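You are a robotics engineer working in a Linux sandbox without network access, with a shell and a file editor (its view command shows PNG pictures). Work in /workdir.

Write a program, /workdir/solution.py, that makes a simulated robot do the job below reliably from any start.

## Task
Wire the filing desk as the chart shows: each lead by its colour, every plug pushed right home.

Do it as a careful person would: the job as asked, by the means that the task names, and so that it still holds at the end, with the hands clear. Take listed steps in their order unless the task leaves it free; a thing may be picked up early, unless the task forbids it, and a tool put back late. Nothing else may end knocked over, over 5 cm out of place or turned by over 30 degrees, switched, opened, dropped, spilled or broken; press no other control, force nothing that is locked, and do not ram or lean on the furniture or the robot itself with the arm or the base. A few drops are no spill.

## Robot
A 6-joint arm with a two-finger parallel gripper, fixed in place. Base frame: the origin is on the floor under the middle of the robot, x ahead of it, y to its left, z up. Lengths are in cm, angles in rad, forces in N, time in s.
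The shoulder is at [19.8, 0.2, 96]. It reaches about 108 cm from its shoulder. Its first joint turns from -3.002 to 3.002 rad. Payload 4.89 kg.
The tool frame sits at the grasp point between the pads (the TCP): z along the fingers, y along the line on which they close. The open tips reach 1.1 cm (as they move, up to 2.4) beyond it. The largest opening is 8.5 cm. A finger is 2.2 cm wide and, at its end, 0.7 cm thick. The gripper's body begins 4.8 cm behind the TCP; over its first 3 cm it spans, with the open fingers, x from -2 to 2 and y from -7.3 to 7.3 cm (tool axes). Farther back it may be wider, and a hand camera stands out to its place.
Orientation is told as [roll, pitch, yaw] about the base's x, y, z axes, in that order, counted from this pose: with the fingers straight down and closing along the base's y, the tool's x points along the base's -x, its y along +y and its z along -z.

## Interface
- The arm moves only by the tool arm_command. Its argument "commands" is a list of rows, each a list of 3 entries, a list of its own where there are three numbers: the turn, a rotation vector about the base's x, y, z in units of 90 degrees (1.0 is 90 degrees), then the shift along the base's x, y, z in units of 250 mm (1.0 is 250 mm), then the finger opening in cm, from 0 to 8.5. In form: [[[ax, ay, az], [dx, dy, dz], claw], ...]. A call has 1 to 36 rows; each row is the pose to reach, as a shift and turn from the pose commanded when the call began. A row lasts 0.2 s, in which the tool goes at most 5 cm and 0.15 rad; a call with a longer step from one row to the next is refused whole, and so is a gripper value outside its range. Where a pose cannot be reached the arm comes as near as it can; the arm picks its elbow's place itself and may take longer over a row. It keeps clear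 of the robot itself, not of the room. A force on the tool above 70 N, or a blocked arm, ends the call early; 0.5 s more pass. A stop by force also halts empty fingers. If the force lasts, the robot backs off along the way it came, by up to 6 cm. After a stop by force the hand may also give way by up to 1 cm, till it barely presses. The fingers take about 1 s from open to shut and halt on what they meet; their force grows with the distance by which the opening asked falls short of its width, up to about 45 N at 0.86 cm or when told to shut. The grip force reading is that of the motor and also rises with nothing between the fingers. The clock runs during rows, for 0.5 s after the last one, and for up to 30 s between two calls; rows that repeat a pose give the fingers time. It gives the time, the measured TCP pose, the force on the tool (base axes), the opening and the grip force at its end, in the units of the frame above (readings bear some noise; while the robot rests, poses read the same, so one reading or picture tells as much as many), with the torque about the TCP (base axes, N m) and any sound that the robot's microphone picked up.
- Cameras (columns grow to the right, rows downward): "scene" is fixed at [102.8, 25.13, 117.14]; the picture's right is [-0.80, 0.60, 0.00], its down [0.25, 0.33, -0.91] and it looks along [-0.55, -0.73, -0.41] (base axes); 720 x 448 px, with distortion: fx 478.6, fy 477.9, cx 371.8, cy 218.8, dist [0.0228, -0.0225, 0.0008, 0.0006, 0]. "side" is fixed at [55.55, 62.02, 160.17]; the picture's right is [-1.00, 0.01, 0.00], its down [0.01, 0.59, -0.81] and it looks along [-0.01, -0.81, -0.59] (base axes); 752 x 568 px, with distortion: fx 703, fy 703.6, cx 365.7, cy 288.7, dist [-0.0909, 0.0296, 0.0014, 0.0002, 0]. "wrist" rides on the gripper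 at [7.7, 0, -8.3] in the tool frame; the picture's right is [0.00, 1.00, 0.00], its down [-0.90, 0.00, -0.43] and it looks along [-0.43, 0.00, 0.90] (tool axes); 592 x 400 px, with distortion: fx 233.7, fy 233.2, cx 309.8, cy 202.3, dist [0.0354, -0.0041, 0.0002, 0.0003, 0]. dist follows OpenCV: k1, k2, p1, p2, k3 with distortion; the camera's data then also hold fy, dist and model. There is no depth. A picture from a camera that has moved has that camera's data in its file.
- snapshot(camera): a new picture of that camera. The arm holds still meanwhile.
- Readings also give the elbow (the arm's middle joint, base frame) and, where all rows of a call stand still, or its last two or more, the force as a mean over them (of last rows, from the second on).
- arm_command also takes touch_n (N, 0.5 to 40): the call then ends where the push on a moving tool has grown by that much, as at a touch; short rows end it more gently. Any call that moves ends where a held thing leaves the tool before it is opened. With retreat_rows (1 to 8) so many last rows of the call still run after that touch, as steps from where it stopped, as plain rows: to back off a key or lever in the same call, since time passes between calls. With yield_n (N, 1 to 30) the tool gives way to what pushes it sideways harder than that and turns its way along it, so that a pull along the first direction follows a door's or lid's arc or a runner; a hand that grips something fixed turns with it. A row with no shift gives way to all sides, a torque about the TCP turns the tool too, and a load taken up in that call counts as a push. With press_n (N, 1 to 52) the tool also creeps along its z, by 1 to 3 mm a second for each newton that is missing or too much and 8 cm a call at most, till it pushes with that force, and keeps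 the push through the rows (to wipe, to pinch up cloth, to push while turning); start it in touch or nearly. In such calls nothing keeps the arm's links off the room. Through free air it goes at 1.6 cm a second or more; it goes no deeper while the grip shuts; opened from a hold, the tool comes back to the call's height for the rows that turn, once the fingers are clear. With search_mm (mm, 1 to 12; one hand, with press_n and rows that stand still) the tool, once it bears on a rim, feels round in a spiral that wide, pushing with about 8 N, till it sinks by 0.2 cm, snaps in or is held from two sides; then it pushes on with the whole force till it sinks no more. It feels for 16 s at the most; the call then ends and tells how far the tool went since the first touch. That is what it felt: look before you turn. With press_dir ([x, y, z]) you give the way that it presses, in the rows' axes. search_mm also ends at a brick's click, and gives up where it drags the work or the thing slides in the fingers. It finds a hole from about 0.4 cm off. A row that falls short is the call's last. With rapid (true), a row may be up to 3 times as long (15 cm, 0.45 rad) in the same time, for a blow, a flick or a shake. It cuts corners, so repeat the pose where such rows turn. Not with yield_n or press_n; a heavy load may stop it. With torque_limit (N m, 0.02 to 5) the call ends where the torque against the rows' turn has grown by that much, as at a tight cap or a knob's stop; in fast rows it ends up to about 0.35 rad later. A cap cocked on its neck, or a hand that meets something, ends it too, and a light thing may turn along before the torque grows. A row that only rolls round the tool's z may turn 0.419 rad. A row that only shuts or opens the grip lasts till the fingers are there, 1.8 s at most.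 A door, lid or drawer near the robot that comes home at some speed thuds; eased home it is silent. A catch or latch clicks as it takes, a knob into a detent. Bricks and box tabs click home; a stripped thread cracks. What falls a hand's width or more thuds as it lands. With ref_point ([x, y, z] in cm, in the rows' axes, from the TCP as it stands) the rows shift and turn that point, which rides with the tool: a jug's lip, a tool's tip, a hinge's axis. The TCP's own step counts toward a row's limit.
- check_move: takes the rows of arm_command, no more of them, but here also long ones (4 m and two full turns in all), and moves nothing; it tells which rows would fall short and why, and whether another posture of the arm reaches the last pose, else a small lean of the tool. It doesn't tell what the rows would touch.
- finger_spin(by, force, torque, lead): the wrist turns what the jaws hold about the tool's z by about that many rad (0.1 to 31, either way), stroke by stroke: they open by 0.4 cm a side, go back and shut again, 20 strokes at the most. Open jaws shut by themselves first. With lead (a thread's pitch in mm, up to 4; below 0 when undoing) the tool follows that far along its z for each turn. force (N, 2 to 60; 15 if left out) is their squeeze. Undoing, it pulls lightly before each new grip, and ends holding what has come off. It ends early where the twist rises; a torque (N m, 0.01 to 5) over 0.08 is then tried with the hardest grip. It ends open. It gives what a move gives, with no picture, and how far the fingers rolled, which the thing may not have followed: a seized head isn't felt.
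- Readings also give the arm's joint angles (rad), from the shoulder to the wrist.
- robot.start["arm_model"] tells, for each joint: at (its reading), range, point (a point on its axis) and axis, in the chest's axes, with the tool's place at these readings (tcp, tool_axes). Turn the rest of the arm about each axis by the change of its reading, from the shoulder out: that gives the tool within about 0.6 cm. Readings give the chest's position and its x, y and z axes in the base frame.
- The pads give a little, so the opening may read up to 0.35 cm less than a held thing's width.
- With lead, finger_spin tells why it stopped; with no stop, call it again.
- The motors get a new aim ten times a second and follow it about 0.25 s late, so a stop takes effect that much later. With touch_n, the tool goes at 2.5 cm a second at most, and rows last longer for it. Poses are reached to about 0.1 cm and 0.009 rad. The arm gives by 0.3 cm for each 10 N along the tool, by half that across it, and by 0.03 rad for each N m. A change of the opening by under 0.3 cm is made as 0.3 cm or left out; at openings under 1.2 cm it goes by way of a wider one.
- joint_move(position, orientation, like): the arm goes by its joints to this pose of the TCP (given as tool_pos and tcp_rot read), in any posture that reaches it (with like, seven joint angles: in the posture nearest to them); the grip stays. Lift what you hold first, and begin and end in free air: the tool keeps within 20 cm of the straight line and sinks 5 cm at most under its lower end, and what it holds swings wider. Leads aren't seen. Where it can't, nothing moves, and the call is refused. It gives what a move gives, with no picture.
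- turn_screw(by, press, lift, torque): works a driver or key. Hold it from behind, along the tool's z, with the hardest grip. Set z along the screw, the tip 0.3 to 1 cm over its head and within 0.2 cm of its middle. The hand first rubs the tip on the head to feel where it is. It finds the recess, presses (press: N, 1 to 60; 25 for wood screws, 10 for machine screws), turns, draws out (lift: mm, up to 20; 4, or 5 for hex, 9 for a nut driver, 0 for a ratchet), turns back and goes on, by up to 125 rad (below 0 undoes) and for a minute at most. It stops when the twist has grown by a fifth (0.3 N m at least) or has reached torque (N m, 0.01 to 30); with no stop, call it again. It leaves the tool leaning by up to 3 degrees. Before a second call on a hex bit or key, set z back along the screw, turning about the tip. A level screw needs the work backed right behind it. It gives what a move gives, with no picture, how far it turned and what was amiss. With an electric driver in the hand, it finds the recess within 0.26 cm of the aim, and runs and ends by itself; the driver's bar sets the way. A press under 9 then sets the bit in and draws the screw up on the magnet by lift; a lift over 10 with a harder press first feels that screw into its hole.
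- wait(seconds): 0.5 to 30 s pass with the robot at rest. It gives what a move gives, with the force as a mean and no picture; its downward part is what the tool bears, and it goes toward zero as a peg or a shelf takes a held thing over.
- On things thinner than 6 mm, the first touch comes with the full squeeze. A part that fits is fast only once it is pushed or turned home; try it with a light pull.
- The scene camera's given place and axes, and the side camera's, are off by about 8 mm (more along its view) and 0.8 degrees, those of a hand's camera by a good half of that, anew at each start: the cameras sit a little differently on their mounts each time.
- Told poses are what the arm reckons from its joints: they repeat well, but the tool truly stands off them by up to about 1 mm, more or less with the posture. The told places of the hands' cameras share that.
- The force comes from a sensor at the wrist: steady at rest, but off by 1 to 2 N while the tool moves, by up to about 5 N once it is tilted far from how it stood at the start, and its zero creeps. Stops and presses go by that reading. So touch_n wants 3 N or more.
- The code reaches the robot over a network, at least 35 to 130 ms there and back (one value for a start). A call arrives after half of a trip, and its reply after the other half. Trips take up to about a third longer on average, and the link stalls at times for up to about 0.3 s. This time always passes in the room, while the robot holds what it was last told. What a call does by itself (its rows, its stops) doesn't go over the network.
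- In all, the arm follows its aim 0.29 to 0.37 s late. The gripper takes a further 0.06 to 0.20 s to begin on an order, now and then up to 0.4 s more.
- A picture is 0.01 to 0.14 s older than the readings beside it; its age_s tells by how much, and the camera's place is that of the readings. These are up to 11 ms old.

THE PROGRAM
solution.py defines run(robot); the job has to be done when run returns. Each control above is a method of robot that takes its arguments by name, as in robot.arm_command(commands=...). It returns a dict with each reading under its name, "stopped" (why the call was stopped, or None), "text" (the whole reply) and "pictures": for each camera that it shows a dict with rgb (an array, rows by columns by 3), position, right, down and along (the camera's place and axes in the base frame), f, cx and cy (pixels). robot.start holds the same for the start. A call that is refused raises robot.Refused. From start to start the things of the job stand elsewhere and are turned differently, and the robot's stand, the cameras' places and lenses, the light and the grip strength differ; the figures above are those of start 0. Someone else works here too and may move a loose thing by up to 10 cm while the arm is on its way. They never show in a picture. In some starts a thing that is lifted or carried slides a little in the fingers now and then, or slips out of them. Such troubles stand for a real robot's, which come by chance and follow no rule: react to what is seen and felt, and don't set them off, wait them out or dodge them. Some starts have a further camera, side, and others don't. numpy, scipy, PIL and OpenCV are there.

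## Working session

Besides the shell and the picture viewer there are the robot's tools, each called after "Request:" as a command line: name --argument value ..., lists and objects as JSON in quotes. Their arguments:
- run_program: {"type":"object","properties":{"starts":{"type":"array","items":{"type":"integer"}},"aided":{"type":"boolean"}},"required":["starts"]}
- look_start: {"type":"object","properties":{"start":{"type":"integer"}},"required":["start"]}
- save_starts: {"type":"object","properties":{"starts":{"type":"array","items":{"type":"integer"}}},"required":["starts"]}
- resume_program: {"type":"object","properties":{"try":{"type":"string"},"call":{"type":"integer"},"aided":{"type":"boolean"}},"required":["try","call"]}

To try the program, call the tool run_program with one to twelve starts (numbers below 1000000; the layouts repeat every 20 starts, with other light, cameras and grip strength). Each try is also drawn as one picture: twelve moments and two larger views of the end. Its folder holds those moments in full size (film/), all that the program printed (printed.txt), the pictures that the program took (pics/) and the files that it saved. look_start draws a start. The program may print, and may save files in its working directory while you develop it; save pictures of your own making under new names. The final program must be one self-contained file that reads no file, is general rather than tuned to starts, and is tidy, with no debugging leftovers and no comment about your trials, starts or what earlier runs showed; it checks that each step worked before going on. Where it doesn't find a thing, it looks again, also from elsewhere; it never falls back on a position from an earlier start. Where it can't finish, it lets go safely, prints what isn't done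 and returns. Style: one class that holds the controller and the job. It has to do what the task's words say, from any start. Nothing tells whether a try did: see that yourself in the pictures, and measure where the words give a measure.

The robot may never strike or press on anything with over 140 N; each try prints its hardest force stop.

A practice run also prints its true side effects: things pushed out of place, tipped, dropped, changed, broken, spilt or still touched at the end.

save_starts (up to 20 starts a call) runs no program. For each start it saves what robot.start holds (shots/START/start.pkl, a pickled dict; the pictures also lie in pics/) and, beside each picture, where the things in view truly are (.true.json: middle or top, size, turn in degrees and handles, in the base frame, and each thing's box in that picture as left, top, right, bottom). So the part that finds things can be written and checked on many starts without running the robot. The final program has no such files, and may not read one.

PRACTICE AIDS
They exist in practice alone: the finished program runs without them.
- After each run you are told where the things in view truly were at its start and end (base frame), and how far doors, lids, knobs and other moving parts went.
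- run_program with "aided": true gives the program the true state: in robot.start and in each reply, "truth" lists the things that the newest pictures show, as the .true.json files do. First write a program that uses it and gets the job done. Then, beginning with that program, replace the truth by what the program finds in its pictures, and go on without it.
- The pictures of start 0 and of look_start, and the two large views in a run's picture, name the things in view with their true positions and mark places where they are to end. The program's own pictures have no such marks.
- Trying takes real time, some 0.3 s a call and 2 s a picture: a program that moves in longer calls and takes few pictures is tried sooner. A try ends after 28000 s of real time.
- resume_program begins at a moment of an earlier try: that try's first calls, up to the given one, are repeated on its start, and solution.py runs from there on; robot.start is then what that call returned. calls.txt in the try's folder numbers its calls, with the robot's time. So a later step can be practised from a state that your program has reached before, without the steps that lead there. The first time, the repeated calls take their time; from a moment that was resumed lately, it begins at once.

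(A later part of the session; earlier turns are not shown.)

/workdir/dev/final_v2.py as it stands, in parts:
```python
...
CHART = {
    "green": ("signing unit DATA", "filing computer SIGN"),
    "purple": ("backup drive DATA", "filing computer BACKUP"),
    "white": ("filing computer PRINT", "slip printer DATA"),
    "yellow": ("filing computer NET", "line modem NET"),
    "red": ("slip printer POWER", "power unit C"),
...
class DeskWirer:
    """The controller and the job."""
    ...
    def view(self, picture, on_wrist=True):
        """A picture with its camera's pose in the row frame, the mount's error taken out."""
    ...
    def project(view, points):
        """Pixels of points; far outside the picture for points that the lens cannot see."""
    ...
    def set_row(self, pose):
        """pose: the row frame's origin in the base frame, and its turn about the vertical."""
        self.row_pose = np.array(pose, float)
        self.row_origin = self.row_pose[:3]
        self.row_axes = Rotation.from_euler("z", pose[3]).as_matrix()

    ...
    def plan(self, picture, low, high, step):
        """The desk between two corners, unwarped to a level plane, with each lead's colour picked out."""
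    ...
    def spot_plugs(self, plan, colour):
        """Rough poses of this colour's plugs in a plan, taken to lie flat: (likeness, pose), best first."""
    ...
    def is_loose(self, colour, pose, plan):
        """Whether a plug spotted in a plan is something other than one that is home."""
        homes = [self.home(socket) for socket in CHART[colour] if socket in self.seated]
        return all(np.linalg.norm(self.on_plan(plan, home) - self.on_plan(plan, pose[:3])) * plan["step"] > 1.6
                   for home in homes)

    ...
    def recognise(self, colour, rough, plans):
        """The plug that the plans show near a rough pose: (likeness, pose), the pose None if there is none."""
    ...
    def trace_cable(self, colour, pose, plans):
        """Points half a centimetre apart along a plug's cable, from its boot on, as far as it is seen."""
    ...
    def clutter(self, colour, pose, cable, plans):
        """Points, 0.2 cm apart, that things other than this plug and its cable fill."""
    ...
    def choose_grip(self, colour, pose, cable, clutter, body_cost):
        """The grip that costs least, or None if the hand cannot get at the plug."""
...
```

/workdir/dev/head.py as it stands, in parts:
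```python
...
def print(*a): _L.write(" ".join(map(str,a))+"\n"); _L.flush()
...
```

Request:
run_program --starts '[304,311]'

```text
start 304: the program ran to its end; ended at 912 s after 612 calls; force stops 0; side effects: none; picture: runs/030_start304/film.png
truly, at the start (base frame, cm): green lead middle [65.3, -13.8, 72.9]; green plug middle [75.0, -16.1, 73.0], turned -119.0 degrees; green plug middle [71.5, -20.7, 73.1], turned -117.0 degrees; purple lead middle [72.1, 0.2, 72.7]; purple plug middle [75.9, -8.3, 73.0], turned -172.0 degrees; purple plug middle [70.9, -9.0, 73.0], turned -172.0 degrees; white lead middle [69.1, -19.5, 72.8]; white plug middle [76.4, -25.5, 73.0], turned -149.0 degrees; white plug middle [71.6, -28.3, 73.0], turned -143.0 degrees; yellow lead middle [32.5, -44.5, 72.8]; yellow plug middle [47.1, -41.1, 73.2], turned -113.0 degrees; yellow plug middle [38.0, -56.9, 73.1], turned -114.0 degrees; red lead middle [44.1, -38.7, 72.8]; red plug middle [51.5, -44.1, 73.1], turned -144.0 degrees; red plug middle [47.5, -47.4, 73.1], turned -141.0 degrees; black lead middle [51.5, -30.9, 72.8]
truly, at the end (base frame, cm): green lead middle [71.9, -21.6, 74.6]; green plug middle [84.4, -19.2, 76.3], turned -134.0 degrees; green plug middle [69.6, -34.0, 76.3], turned -135.0 degrees; purple lead middle [69.5, -22.0, 74.6]; purple plug middle [78.4, -25.2, 76.3], turned -135.0 degrees; purple plug middle [73.0, -30.6, 76.3], turned -135.0 degrees; white lead middle [54.9, -37.6, 74.7]; white plug middle [66.2, -37.4, 76.3], turned -135.0 degrees; white plug middle [54.5, -49.1, 76.3], turned -135.0 degrees; yellow lead middle [42.3, -50.4, 74.7]; yellow plug middle [59.6, -44.3, 76.3], turned -134.0 degrees; yellow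 plug middle [36.1, -67.8, 76.3], turned -135.0 degrees; red lead middle [39.9, -52.4, 74.4]; red plug middle [50.8, -52.8, 76.3], turned -135.0 degrees; red plug middle [40.4, -63.3, 76.3], turned -135.0 degrees; black lead middle [49.0, -43.6, 74.7]

start 311: the program ran to its end; ended at 821 s after 568 calls; force stops 0; side effects: none; picture: runs/030_start311/film.png
truly, at the start (base frame, cm): green lead middle [28.6, 67.1, 73.2]; green plug middle [36.9, 72.1, 73.0], turned -80.0 degrees; green plug middle [38.0, 65.7, 73.0], turned -80.0 degrees; purple lead middle [23.7, 58.1, 72.8]; purple plug middle [27.2, 66.6, 73.0], turned -38.0 degrees; purple plug middle [31.1, 63.5, 73.0], turned -38.0 degrees; white lead middle [37.5, 55.7, 72.8]; white plug middle [42.8, 63.4, 73.0], turned -52.0 degrees; white plug middle [46.2, 59.0, 73.0], turned -52.0 degrees; yellow lead middle [64.8, 21.1, 72.7]; yellow plug middle [64.7, 35.3, 73.1], turned -39.0 degrees; yellow plug middle [78.8, 24.1, 73.1], turned -39.0 degrees; red lead middle [56.6, 34.1, 72.8]; red plug middle [57.4, 43.4, 73.1], turned -21.0 degrees; red plug middle [62.3, 41.5, 73.1], turned -21.0 degrees; black lead middle [47.1, 43.6, 72.8]
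truly, at the end (base frame, cm): green lead middle [35.7, 64.7, 74.9]; green plug middle [33.3, 77.3, 76.3], turned -45.0 degrees; green plug middle [48.1, 62.5, 76.3], turned -45.0 degrees; purple lead middle [36.1, 62.3, 74.9]; purple plug middle [39.3, 71.3, 76.3], turned -45.0 degrees; purple plug middle [44.7, 65.9, 76.3], turned -45.0 degrees; white lead middle [51.8, 47.7, 74.7]; white plug middle [51.5, 59.1, 76.3], turned -45.0 degrees; white plug middle [63.2, 47.4, 76.3], turned -45.0 degrees; yellow lead middle [64.4, 35.2, 74.9]; yellow plug middle [58.5, 52.5, 76.3], turned -45.0 degrees; yellow plug middle [81.9, 29.0, 76.3], turned -45.0 degrees; red lead middle [66.6, 32.8, 74.4]; red plug middle [66.9, 43.7, 76.3], turned -45.0 degrees; red plug middle [77.4, 33.3, 76.3], turned -45.0 degrees; black lead middle [57.8, 42.0, 74.6]
```

```bash
cd /workdir && cp dev/final_v2.py solution.py && python3 dev/lg.py 030_start304 030_start311 | cut -c1-150 | head -90; ls dev; ls runs/030_start304 | head -20; grep -n "DEV" src/20_motion.py src/30_row.py src/50_find.py | head -40
```

```text
== 030_start304
  ok: red red
 142.2 c113 close yellow 0.68 [51.75 -8.34 0.78 -0.31 -0.11 -0.01]
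 149.3 c117 gripped yellow 1.48 move 0.3 [52.08 -7.3 0.38] 2.7
 162.7 c121 lay down yellow 34.3 -11.0 2.6
 179.6 c131 close yellow 0.68 [34.36 -10.91 0.61 0.03 -0.01 -0. ]
 190.2 c138 gripped yellow 1.48 plug in 0.0 [34.38 -11.51 0.38] 2.7
 211.8 c153 push 0 0 [-0.01 0.38 0.01] [0.6 -4. -0.2] [-0.02 1.02 0.05] [1.4 -17.4 2.8] 0.12 [1.9 -33.9 6.1] True
 218.0 c156 PLUG yellow filing computer NET True
 225.2 c164 close yellow 0.69 [59.21 -7.4 0.66 -0.33 0.03 -0. ]
 232.1 c167 pinched 0.25 0.5 [55.8 -15.39 0.16] -0.48
 243.4 c170 PLUG yellow line modem NET False
  ok: yellow
 310.2 c219 close black 0.59 [36.37 -6.54 0.55 0.07 0. -0. ]
 316.7 c222 pinched 0.28 0.41 [36.58 -9.73 0.16] 0.07
 328.2 c225 PLUG black power unit A False
  ok: black black white white green
 583.7 c395 close green 0.7 [28.33 -8.98 1.01 -1.21 -0.16 0.19]
 592.2 c399 gripped green 1.68 move 0.3 [28.79 -8.81 0.38] 2.9
 601.9 c403 lay down green 20.9 -8.0 2.6
 618.5 c413 close green 0.7 [20.76 -7.89 0.58 -0.64 -0. -0.06]
 630.1 c421 gripped green 1.68 plug in 0.0 [20.4 -8.37 0.38] 2.9
 649.0 c434 push 0 0 [-0.05 0.21 -0.02] [0.8 -4.9 0.9] [-0.03 0.88 0.01] [2.6 -19.8 3.2] 0.08 [1.9 -25.9 4.4] True
 654.7 c437 PLUG green filing computer SIGN True
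  ok: purple purple orange orange
 884.4 c594 shove white slip printer DATA 0.03 [0.3 -32.4 8.7] 0.8 True
 902.6 c607 shove white filing computer PRINT 0.01 [3.2 -36.1 9.2] 0.93 True
end 911.8
== 030_start311
  ok: red red black black white white green green
 450.8 c317 close purple 0.68 [10.26 -12.86 0.57 0.03 0.01 0.02]
 457.4 c320 pinched 0.69 0.47 [10.35 -15.56 0.16] 0.03
 468.1 c323 PLUG purple filing computer BACKUP False
  ok: purple purple
 571.6 c394 close yellow 0.6 [51.93 -8.99 0.65 0.11 0. -0. ]
 578.2 c397 pinched 0.24 0.45 [52.58 -15.16 0.16] 0.11
 589.2 c400 PLUG yellow filing computer NET False
  ok: yellow yellow orange orange
 789.8 c544 review power unit A 0.34 [-0.06 0.02 0.02]
 811.4 c563 shove white slip printer DATA 0.0 [-2.5 -32.4 5.8] 0.81 True
end 821.0
ba1.py
build.py
c1.py
cl.py
common.py
devtools.py
ed.py
ends.py
final_v1.py
final_v2.py
head.py
lg.py
reg.py
res.py
seq.py
sock.py
t1.py
tab.py
tab2.py
v1.py
v10.py
v11.py
v2.py
v3.py
v4.py
v5.py
v6.py
v7.py
v8.py
v9.py
w1.py
w2.py
x_h.py
x_one.py
x_p.py
x_s1.py
x_shove.py
x_stress.py
x_stress2.py
x_survey.py
x_t.py
calls.txt
film
film.png
log.txt
pics
printed.txt
shots.pkl
solution.py
src/20_motion.py:50:        self._calls = getattr(self, "_calls", 0) + 1  # DEV
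src/20_motion.py:64:            self.trace(rows, options)  # DEV
src/20_motion.py:111:            self.note("WARN rise stopped", self.force().round(1))  # DEV
src/20_motion.py:118:        self.keep(picture, camera)  # DEV
src/30_row.py:24:                 for left, right, depth, top, colour in DEVICES.values()]
src/30_row.py:43:                         (DEVICES["signing unit"], DEVICES["line modem"])])
src/30_row.py:76:        for left, right, _, top, colour in DEVICES.values():
src/30_row.py:127:        ends = list(DEVICES.values())
src/30_row.py:162:        self.note("calibration", len(errors), np.median(errors).round(2), errors.max().round(2), self.mount.round(4), self.row_pose.round(3))  # DEV
src/30_row.py:201:        self.note("rough", pose, nearer, round(likeness, 2), self.row_pose)  # DEV
src/50_find.py:45:            self.tag = "survey"  # DEV
src/50_find.py:54:        self.note("survey", {c: [(round(s, 2), p[[0, 1, 3]].round(1).tolist()) for s, p in spots[c]] for c in spots})  # DEV
src/50_find.py:87:        self.note("close", colour, round(likeness, 2), pose.round(2), [[round(s[0], 2) for s in spots] for spots in seen])  # DEV
```

```bash
cd /workdir && grep calibration runs/030_start304/log.txt | tail -1; grep -A1 calibration runs/030_start311/log.txt | tail -2; sed -n 372,440p runs/028_start304/calls.txt | awk '{printf "%s:%s%s ", $1,$2,substr($4,1,1)}'; echo; cat runs/028_start304/pics/002_wrist.json | head -c 700; echo; cat dev/devtools.py | head -60
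```

```text
  20.4 c26 calibration 38 0.22 0.76 [ 0.156  0.194 -0.503 -0.001  0.009  0.002] [ 85.206 -20.108  72.493  -2.357]
  19.9 c26 calibration 28 0.15 0.38 [ 0.206  0.171  0.684 -0.009  0.003  0.001] [34.226 78.169 72.492 -0.786]
  23.2 c27    mv 2 [ 4.39 -5.66 13.5 ] err [-0.01 -0.01  0.03] [-0.002 -0.002 -0.002] F [-0.8 -0.4 -0.3] w 8.52 0.1   {'touch_n': 7.0}
372:543.2s 373:544.5a 374:544.6s 375:546.3a 376:546.3s 377:547.8a 378:547.9s 379:551.1a 380:554.0a 381:555.2a 382:556.3a 383:558.0a 384:563.0a 385:565.6a 386:565.7s 387:567.2a 388:567.3s 389:569.1a 390:569.2s 391:570.7a 392:570.7s 393:574.3a 394:577.2a 395:578.4a 396:579.5a 397:580.6a 398:585.6a 399:588.4a 400:588.5s 401:590.1a 402:590.1s 403:591.8a 404:591.9s 405:593.4a 406:593.4s 407:597.2a 408:600.0a 409:601.9a 410:603.0a 411:604.1a 412:609.0a 413:612.1a 414:612.2s 415:613.5a 416:613.6s 417:615.6a 418:615.6s 419:618.4a 420:618.5s 421:622.0a 422:622.1s 423:626.4a 424:626.5s 425:629.4a 426:629.4s 427:631.1a 428:631.2s 429:632.7a 430:632.7s 431:636.5a 432:639.2a 433:640.6a 434:645.3a 435:646.4a 436:651.2a 437:653.1a 438:653.2s 439:653.3c 440:655.7a 
{"position": [42.29, -27.63, 107.07], "right": [0.7036, 0.7106, -0.0011], "down": [0.5245, -0.5183, 0.6755], "along": [0.4795, -0.4759, -0.7374], "f": 233.7, "cx": 309.8, "cy": 202.3, "fy": 233.2, "dist": [0.0354, -0.0041, 0.0002, 0.0003, 0], "model": "radial", "age_s": 0.039}

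import pickle as _pickle, time as _time
_LOG=[None]
def _note(self,*a):
    if not hasattr(self,'robot'):
        if getattr(self,'verbose',True): print(*a)
        return
    if _LOG[0] is None: _LOG[0]=open('log.txt','w')
    _LOG[0].write('%6.1f c%d '%(self.reply.get('time_s',0),getattr(self,'_calls',0))+' '.join(map(str,a))+'\n'); _LOG[0].flush()
DeskWirer.note=_note
np.set_printoptions(suppress=True,precision=3,linewidth=200)
def _trace(self,rows,options):
    self._calls=getattr(self,'_calls',0)+1
    p,R=self.pose(); q,Q=self.pose(True)
    self.note('   mv',len(rows),q.round(2),'err',(p-q).round(2),Rotation.from_matrix(R@Q.T).as_rotvec().round(3),'F',self.force().round(1),'w',self.reply['grip_width'],self.reply['grasp_force'],self.reply.get('heard') or '',self.reply['stopped'] or '',options or '')
DeskWirer.trace=_trace
def _keep(self,picture,camera):
    self._calls=getattr(self,'_calls',0)+1
    rec={k:v for k,v in picture.items() if k!='rgb'}
    rec.update(call=self._calls,cam=camera,row=self.row_pose.copy(),mount=self.mount.copy(),tool=self.base_pose(),width=self.reply['grip_width'],joints=self.reply['joint angles'],tag=getattr(self,'tag',''))
    with open('shots.pkl','ab') as f: _pickle.dump(rec,f)
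DeskWirer.keep=_keep
```

```bash
cd /workdir && cat > dev/off.py <<'EOF'
import sys,glob,json,cv2,numpy as np,importlib.util
from collections import Counter,defaultdict
np.set_printoptions(suppress=True,precision=2,linewidth=200)
def load(path='dev/final_v2.py'):
    spec=importlib.util.spec_from_file_location('sol',path); m=importlib.util.module_from_spec(spec); spec.loader.exec_module(m); return m
def pics(run):
    calls=[l.split() for l in open(f'runs/{run}/calls.txt')]
    snaps=[int(c[0]) for c in calls if c[3]=='snapshot']
    fs=sorted(f for f in glob.glob(f'runs/{run}/pics/*.png'))[-len(snaps):]
    return dict(zip(snaps,fs))
def pic(f):
    d=json.load(open(f[:-4]+'.json')); d['rgb']=cv2.imread(f)[...,::-1].copy(); return d
def study(m,run,calls,mount,row,colour,rough,seated,n=4):
    w=m.DeskWirer(); w.mount=np.array(mount); w.set_row(row); w.seated=set(seated); w.misses=defaultdict(list); w.snagged=set(); w.verbose=False
    P=pics(run); ps=[pic(P[c]) for c in calls]
    rough=np.array(rough,float)
    plans=[w.plan(p,rough[:2]-(12,12),rough[:2]+(12,9),0.08) for p in ps]
    sp=[s for s in w.spot_plugs(plans[0],colour) if w.is_loose(colour,s[1],plans[0])]; rough=sp[0][1]
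    plans=[w.plan(p,rough[:2]-(12,12),rough[:2]+(12,9),0.08) for p in ps]
    like,pose=w.recognise(colour,rough,plans); print(calls,round(like,2),pose)
    cable=w.trace_cable(colour,pose,plans); print(' cable z',cable[:,2])
    cl=w.clutter(colour,pose,cable,plans); gs=[]
    for k in range(n):
        g=w.choose_grip(colour,pose,cable,cl,0.0); print('  ',g.purpose,round(g.cost,2),g.tips,round(g.heading,2),None if g.path is None else g.path[:,:2].ravel()); gs.append(g)
        w.misses[colour].append(g.tips)
    ims=[]
    for p in ps:
        v=w.view(p); im=cv2.resize(p['rgb'][...,::-1],None,fx=2,fy=2)
        for q in w.project(v,cable): cv2.circle(im,tuple(int(a) for a in q*2+.5),1,(0,0,255),-1)
        cv2.circle(im,tuple(int(a) for a in w.project(v,gs[0].tips)*2),4,(255,0,255),1)
        c=(w.project(v,pose[:3])*2).astype(int); im=cv2.copyMakeBorder(im,300,300,300,300,0); ims.append(im[c[1]+150:c[1]+450,c[0]+50:c[0]+550])
    return np.hstack(ims)
if __name__=='__main__':
    m=load(*sys.argv[1:])
    S=lambda *cs:[s for c in cs for s in m.CHART[c]]
    out=[]
    for cs in ((374,376,378),(388,390,392),(402,404,406),(426,428,430)):
        out.append(study(m,'028_start304',cs,[0.156,0.194,-0.503,-0.001,0.009,0.002],[85.206,-20.108,72.493,-2.357],'green',[27,-7,.5],S('red','yellow','black','white')+['signing unit DATA']))
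    for cs in ((393,395,397),(415,417,419),(663,665,667),(680,682,684)):
        out.append(study(m,'029_start311',cs,[0.206,0.171,0.684,-0.009,0.003,0.001],[34.226,78.169,72.492,-0.786],'green',[7,-11,.5],S('red','purple','black','white')+['filing computer SIGN'],2))
    cv2.imwrite('view/a.jpg',np.vstack(out))
EOF
python3 dev/off.py
```

```text
(374, 376, 378) 0.7 [28.01 -8.22  1.42 -1.18 -0.2   0.22]
 cable z [1.86 1.86 1.86 1.86 1.86 1.86 1.86 1.86 1.86 1.86 1.86 1.68 1.68 1.68 1.68 1.68 1.68 1.68]
   move 0.3 [28.47 -8.03  0.38] -1.18 None
   move 0.5 [28.47 -8.03  0.38] -1.18 None
   pull 0.57 [24.55 -9.36  0.86] -1.38 [-2.46 -0.46 -5.37 -5.46]
   pull 0.59 [23.57 -9.54  0.86] -1.43 [-2.48 -0.34 -5.47 -5.28]
(388, 390, 392) 0.7 [28.31 -8.37  1.19 -1.38 -0.18  0.27]
 cable z [1.58 1.58 1.58 1.58 1.58 1.58 1.4  1.4  1.4  1.4  1.4  1.22 1.22 1.22 1.22 1.22 1.22 1.22]
   move 0.32 [29.37 -8.17  0.38] -1.38 None
   move 0.52 [29.37 -8.17  0.38] -1.38 None
   pull 0.54 [24.69 -8.95  0.58] -1.48 [-2.49 -0.22 -5.49 -4.99]
   pull 0.55 [23.2  -9.08  0.4 ] -1.48 [-2.49 -0.22 -5.49 -4.99]
(402, 404, 406) 0.7 [28.31 -8.37  1.23 -1.41 -0.19  0.13]
 cable z [1.64 1.64 1.64 1.64 1.64 1.64 1.64 1.64 1.64 1.64 1.64 1.46 1.28 1.28 1.28 1.28 1.28 1.28]
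   move 0.31 [29.38 -8.2   0.38] -1.41 None
   move 0.51 [29.38 -8.2   0.38] -1.41 None
   pull 0.54 [24.69 -8.9   0.64] -1.49 [-2.49 -0.21 -5.49 -4.97]
   pull 0.56 [23.69 -8.96  0.64] -1.49 [-2.49 -0.21 -5.49 -4.97]
(426, 428, 430) 0.71 [28.32 -8.37  1.32 -1.43 -0.18  0.14]
 cable z [1.71 1.71 1.71 1.71 1.71 1.53 1.53 1.53 1.53 1.53 1.53 1.53 1.53 1.35 1.35 1.35 1.35 1.35]
   move 0.32 [29.39 -8.21  0.38] -1.43 None
   move 0.52 [29.39 -8.21  0.38] -1.43 None
   pull 0.55 [24.68 -8.83  0.71] -1.5 [-2.49 -0.17 -5.52 -4.92]
   pull 0.55 [23.69 -8.88  0.53] -1.5 [-2.49 -0.17 -5.52 -4.92]
(393, 395, 397) 0.69 [ 12.38 -11.85   0.6    0.9    0.03  -0.02]
 cable z [0.53 0.53 0.53 0.35 0.35 0.35 0.35 0.17 0.17 0.17 0.17 0.17 0.17 0.17 0.17 0.17 0.17 0.17]
   plug in 0.1 [ 12.94 -12.11   0.38] 0.9 None
   plug in 0.3 [ 12.94 -12.11   0.38] 0.9 None
(415, 417, 419) 0.67 [  1.29 -10.     0.73   0.88   0.07  -0.12]
 cable z [0.57 0.39 0.39 0.39 0.39 0.39 0.39 0.39 0.39 0.39 0.39 0.21 0.21 0.21 0.21 0.21 0.21 0.21]
   move 0.26 [ 0.9  -9.68  0.38] 0.88 None
   move 0.46 [ 0.9  -9.68  0.38] 0.88 None
(663, 665, 667) 0.67 [  4.26 -12.07   0.66   1.03  -0.04  -0.01]
 cable z [0.74 0.56 0.38 0.38 0.38 0.38 0.38 0.38 0.38 0.38 0.2  0.2  0.2  0.2  0.2  0.2  0.2  0.2 ]
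   move 0.26 [  3.83 -11.82   0.38] 1.03 None
   move 0.46 [  3.83 -11.82   0.38] 1.03 None
(680, 682, 684) 0.67 [  3.92 -12.45   0.63   0.97  -0.04  -0.04]
 cable z [0.71 0.71 0.71 0.71 0.53 0.53 0.35 0.35 0.35 0.35 0.53 0.35 0.35 0.35 0.35 0.35 0.35 0.35]
   move 0.26 [  3.5  -12.17   0.38] 0.97 None
   plug in 0.35 [  4.33 -12.92   0.38] 0.97 None
```

View /workdir/view/a.jpg

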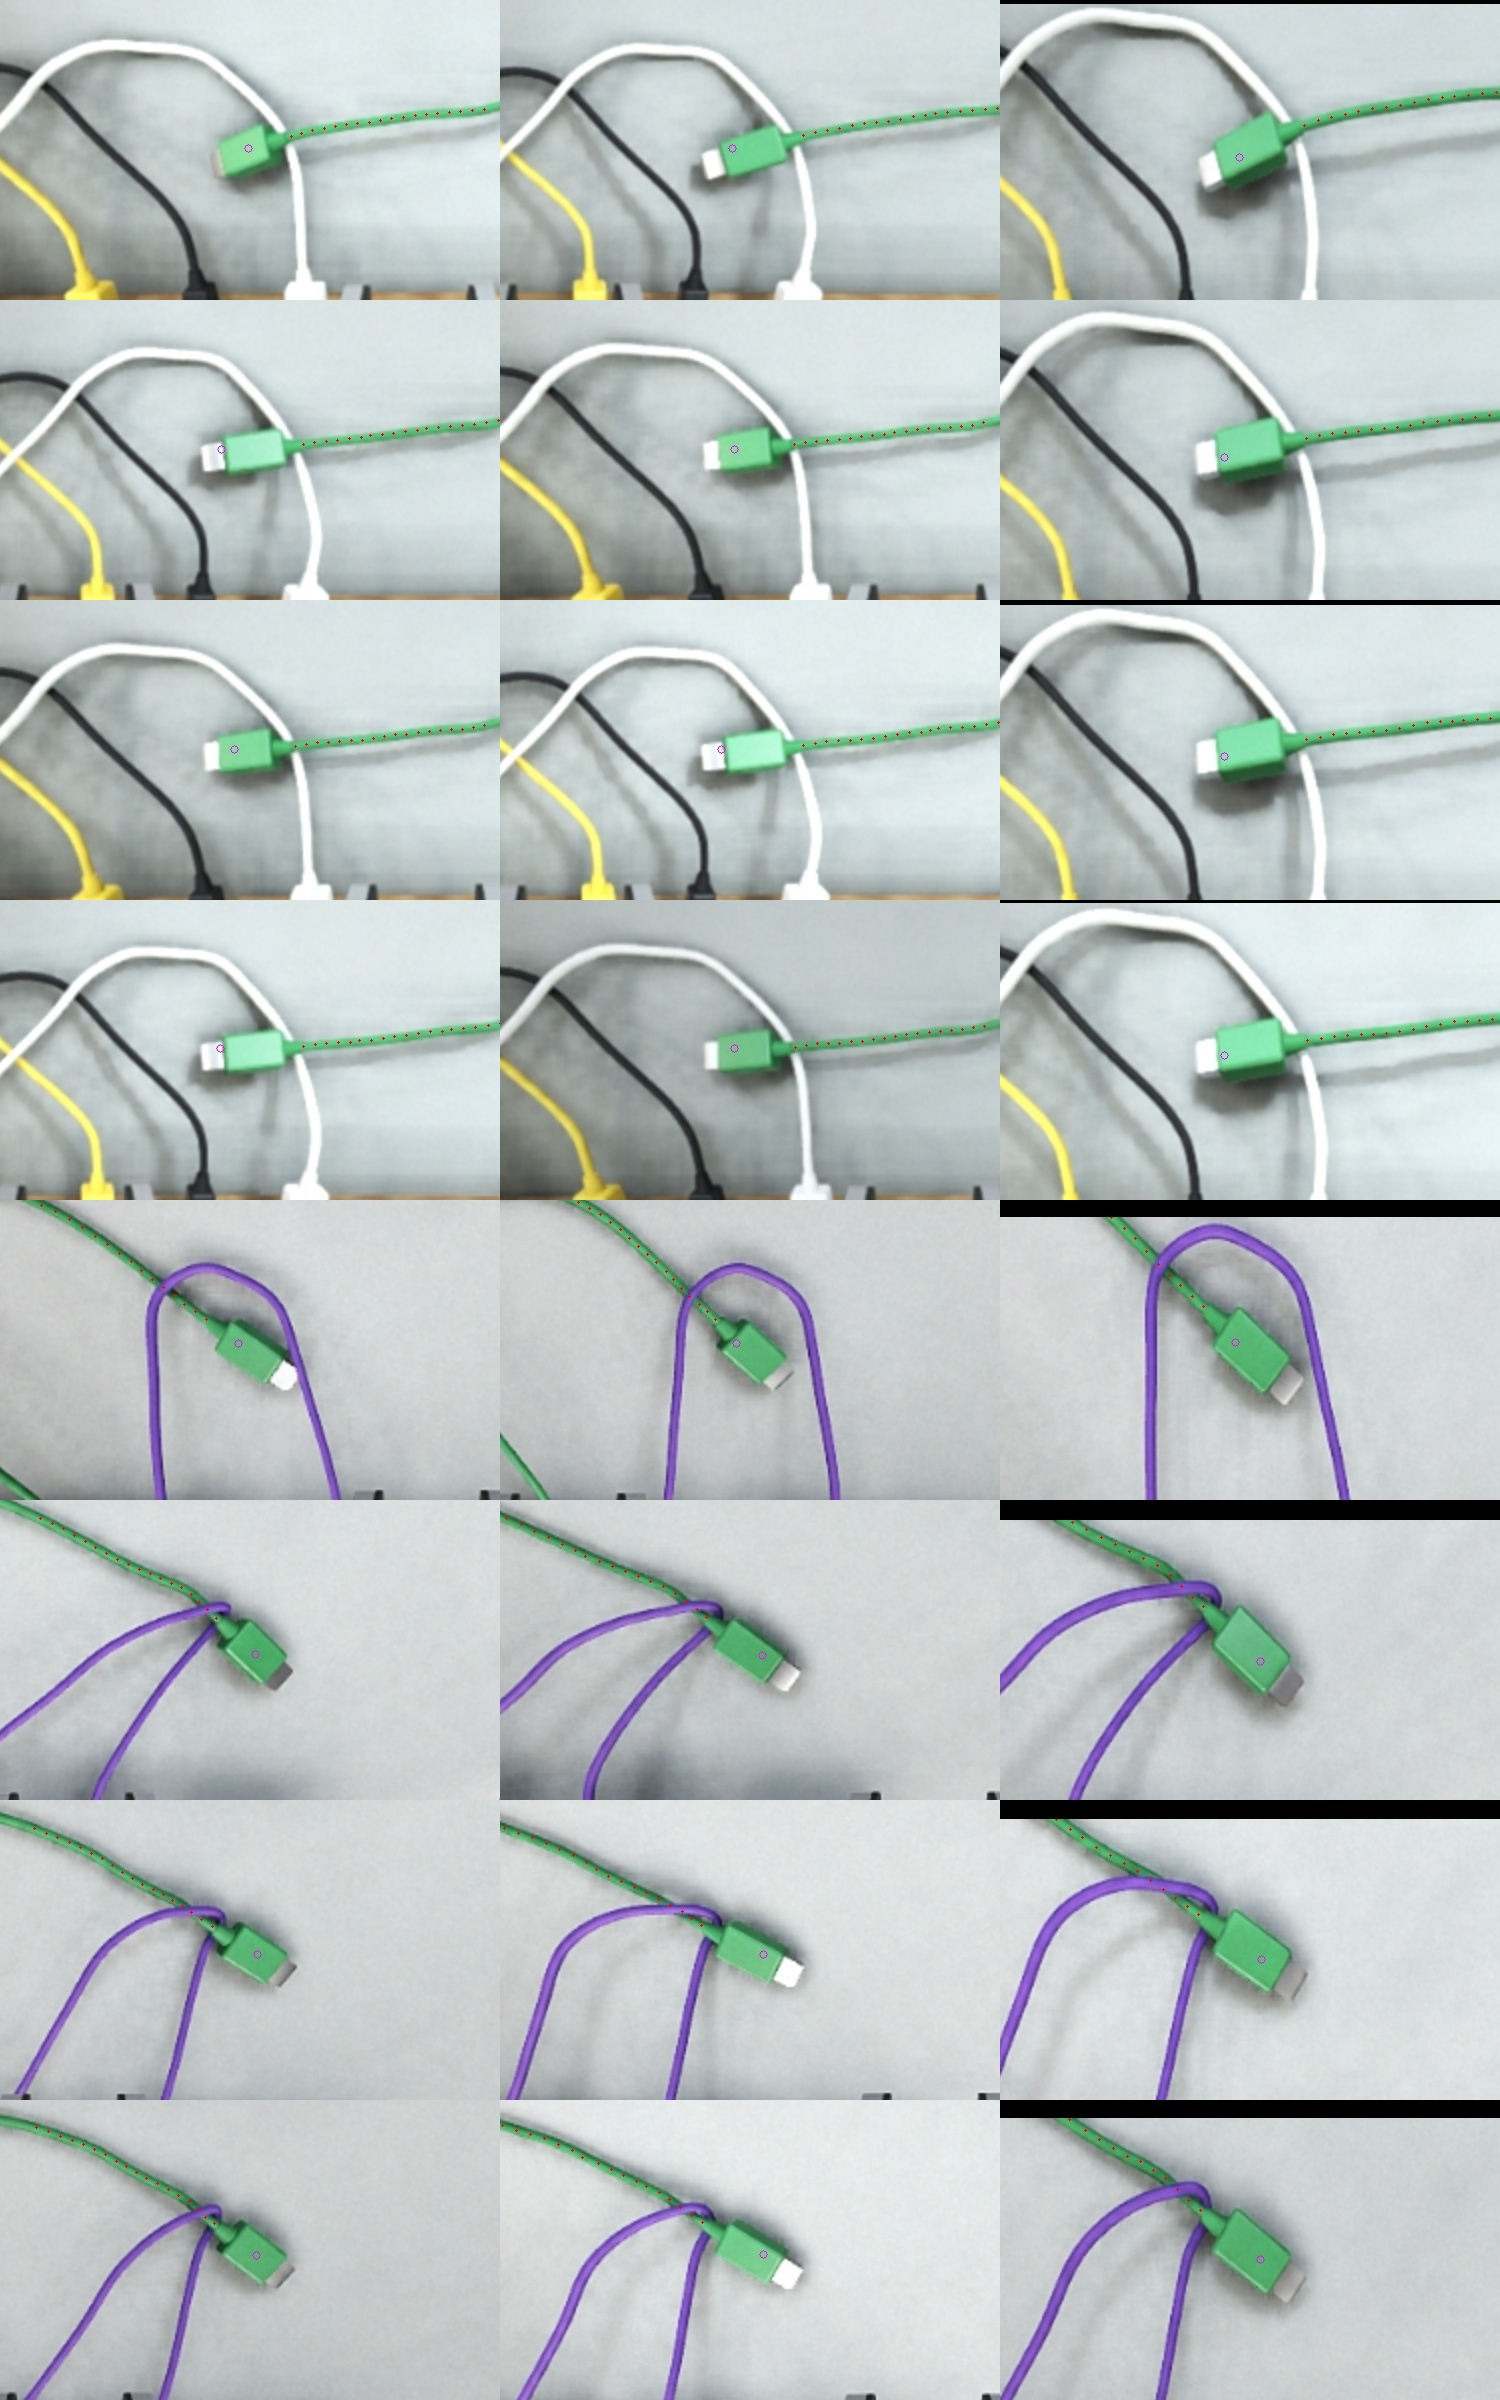

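```bash
cd /workdir && cmp solution.py dev/final_v2.py && echo final in place
```

```text
final in place
```

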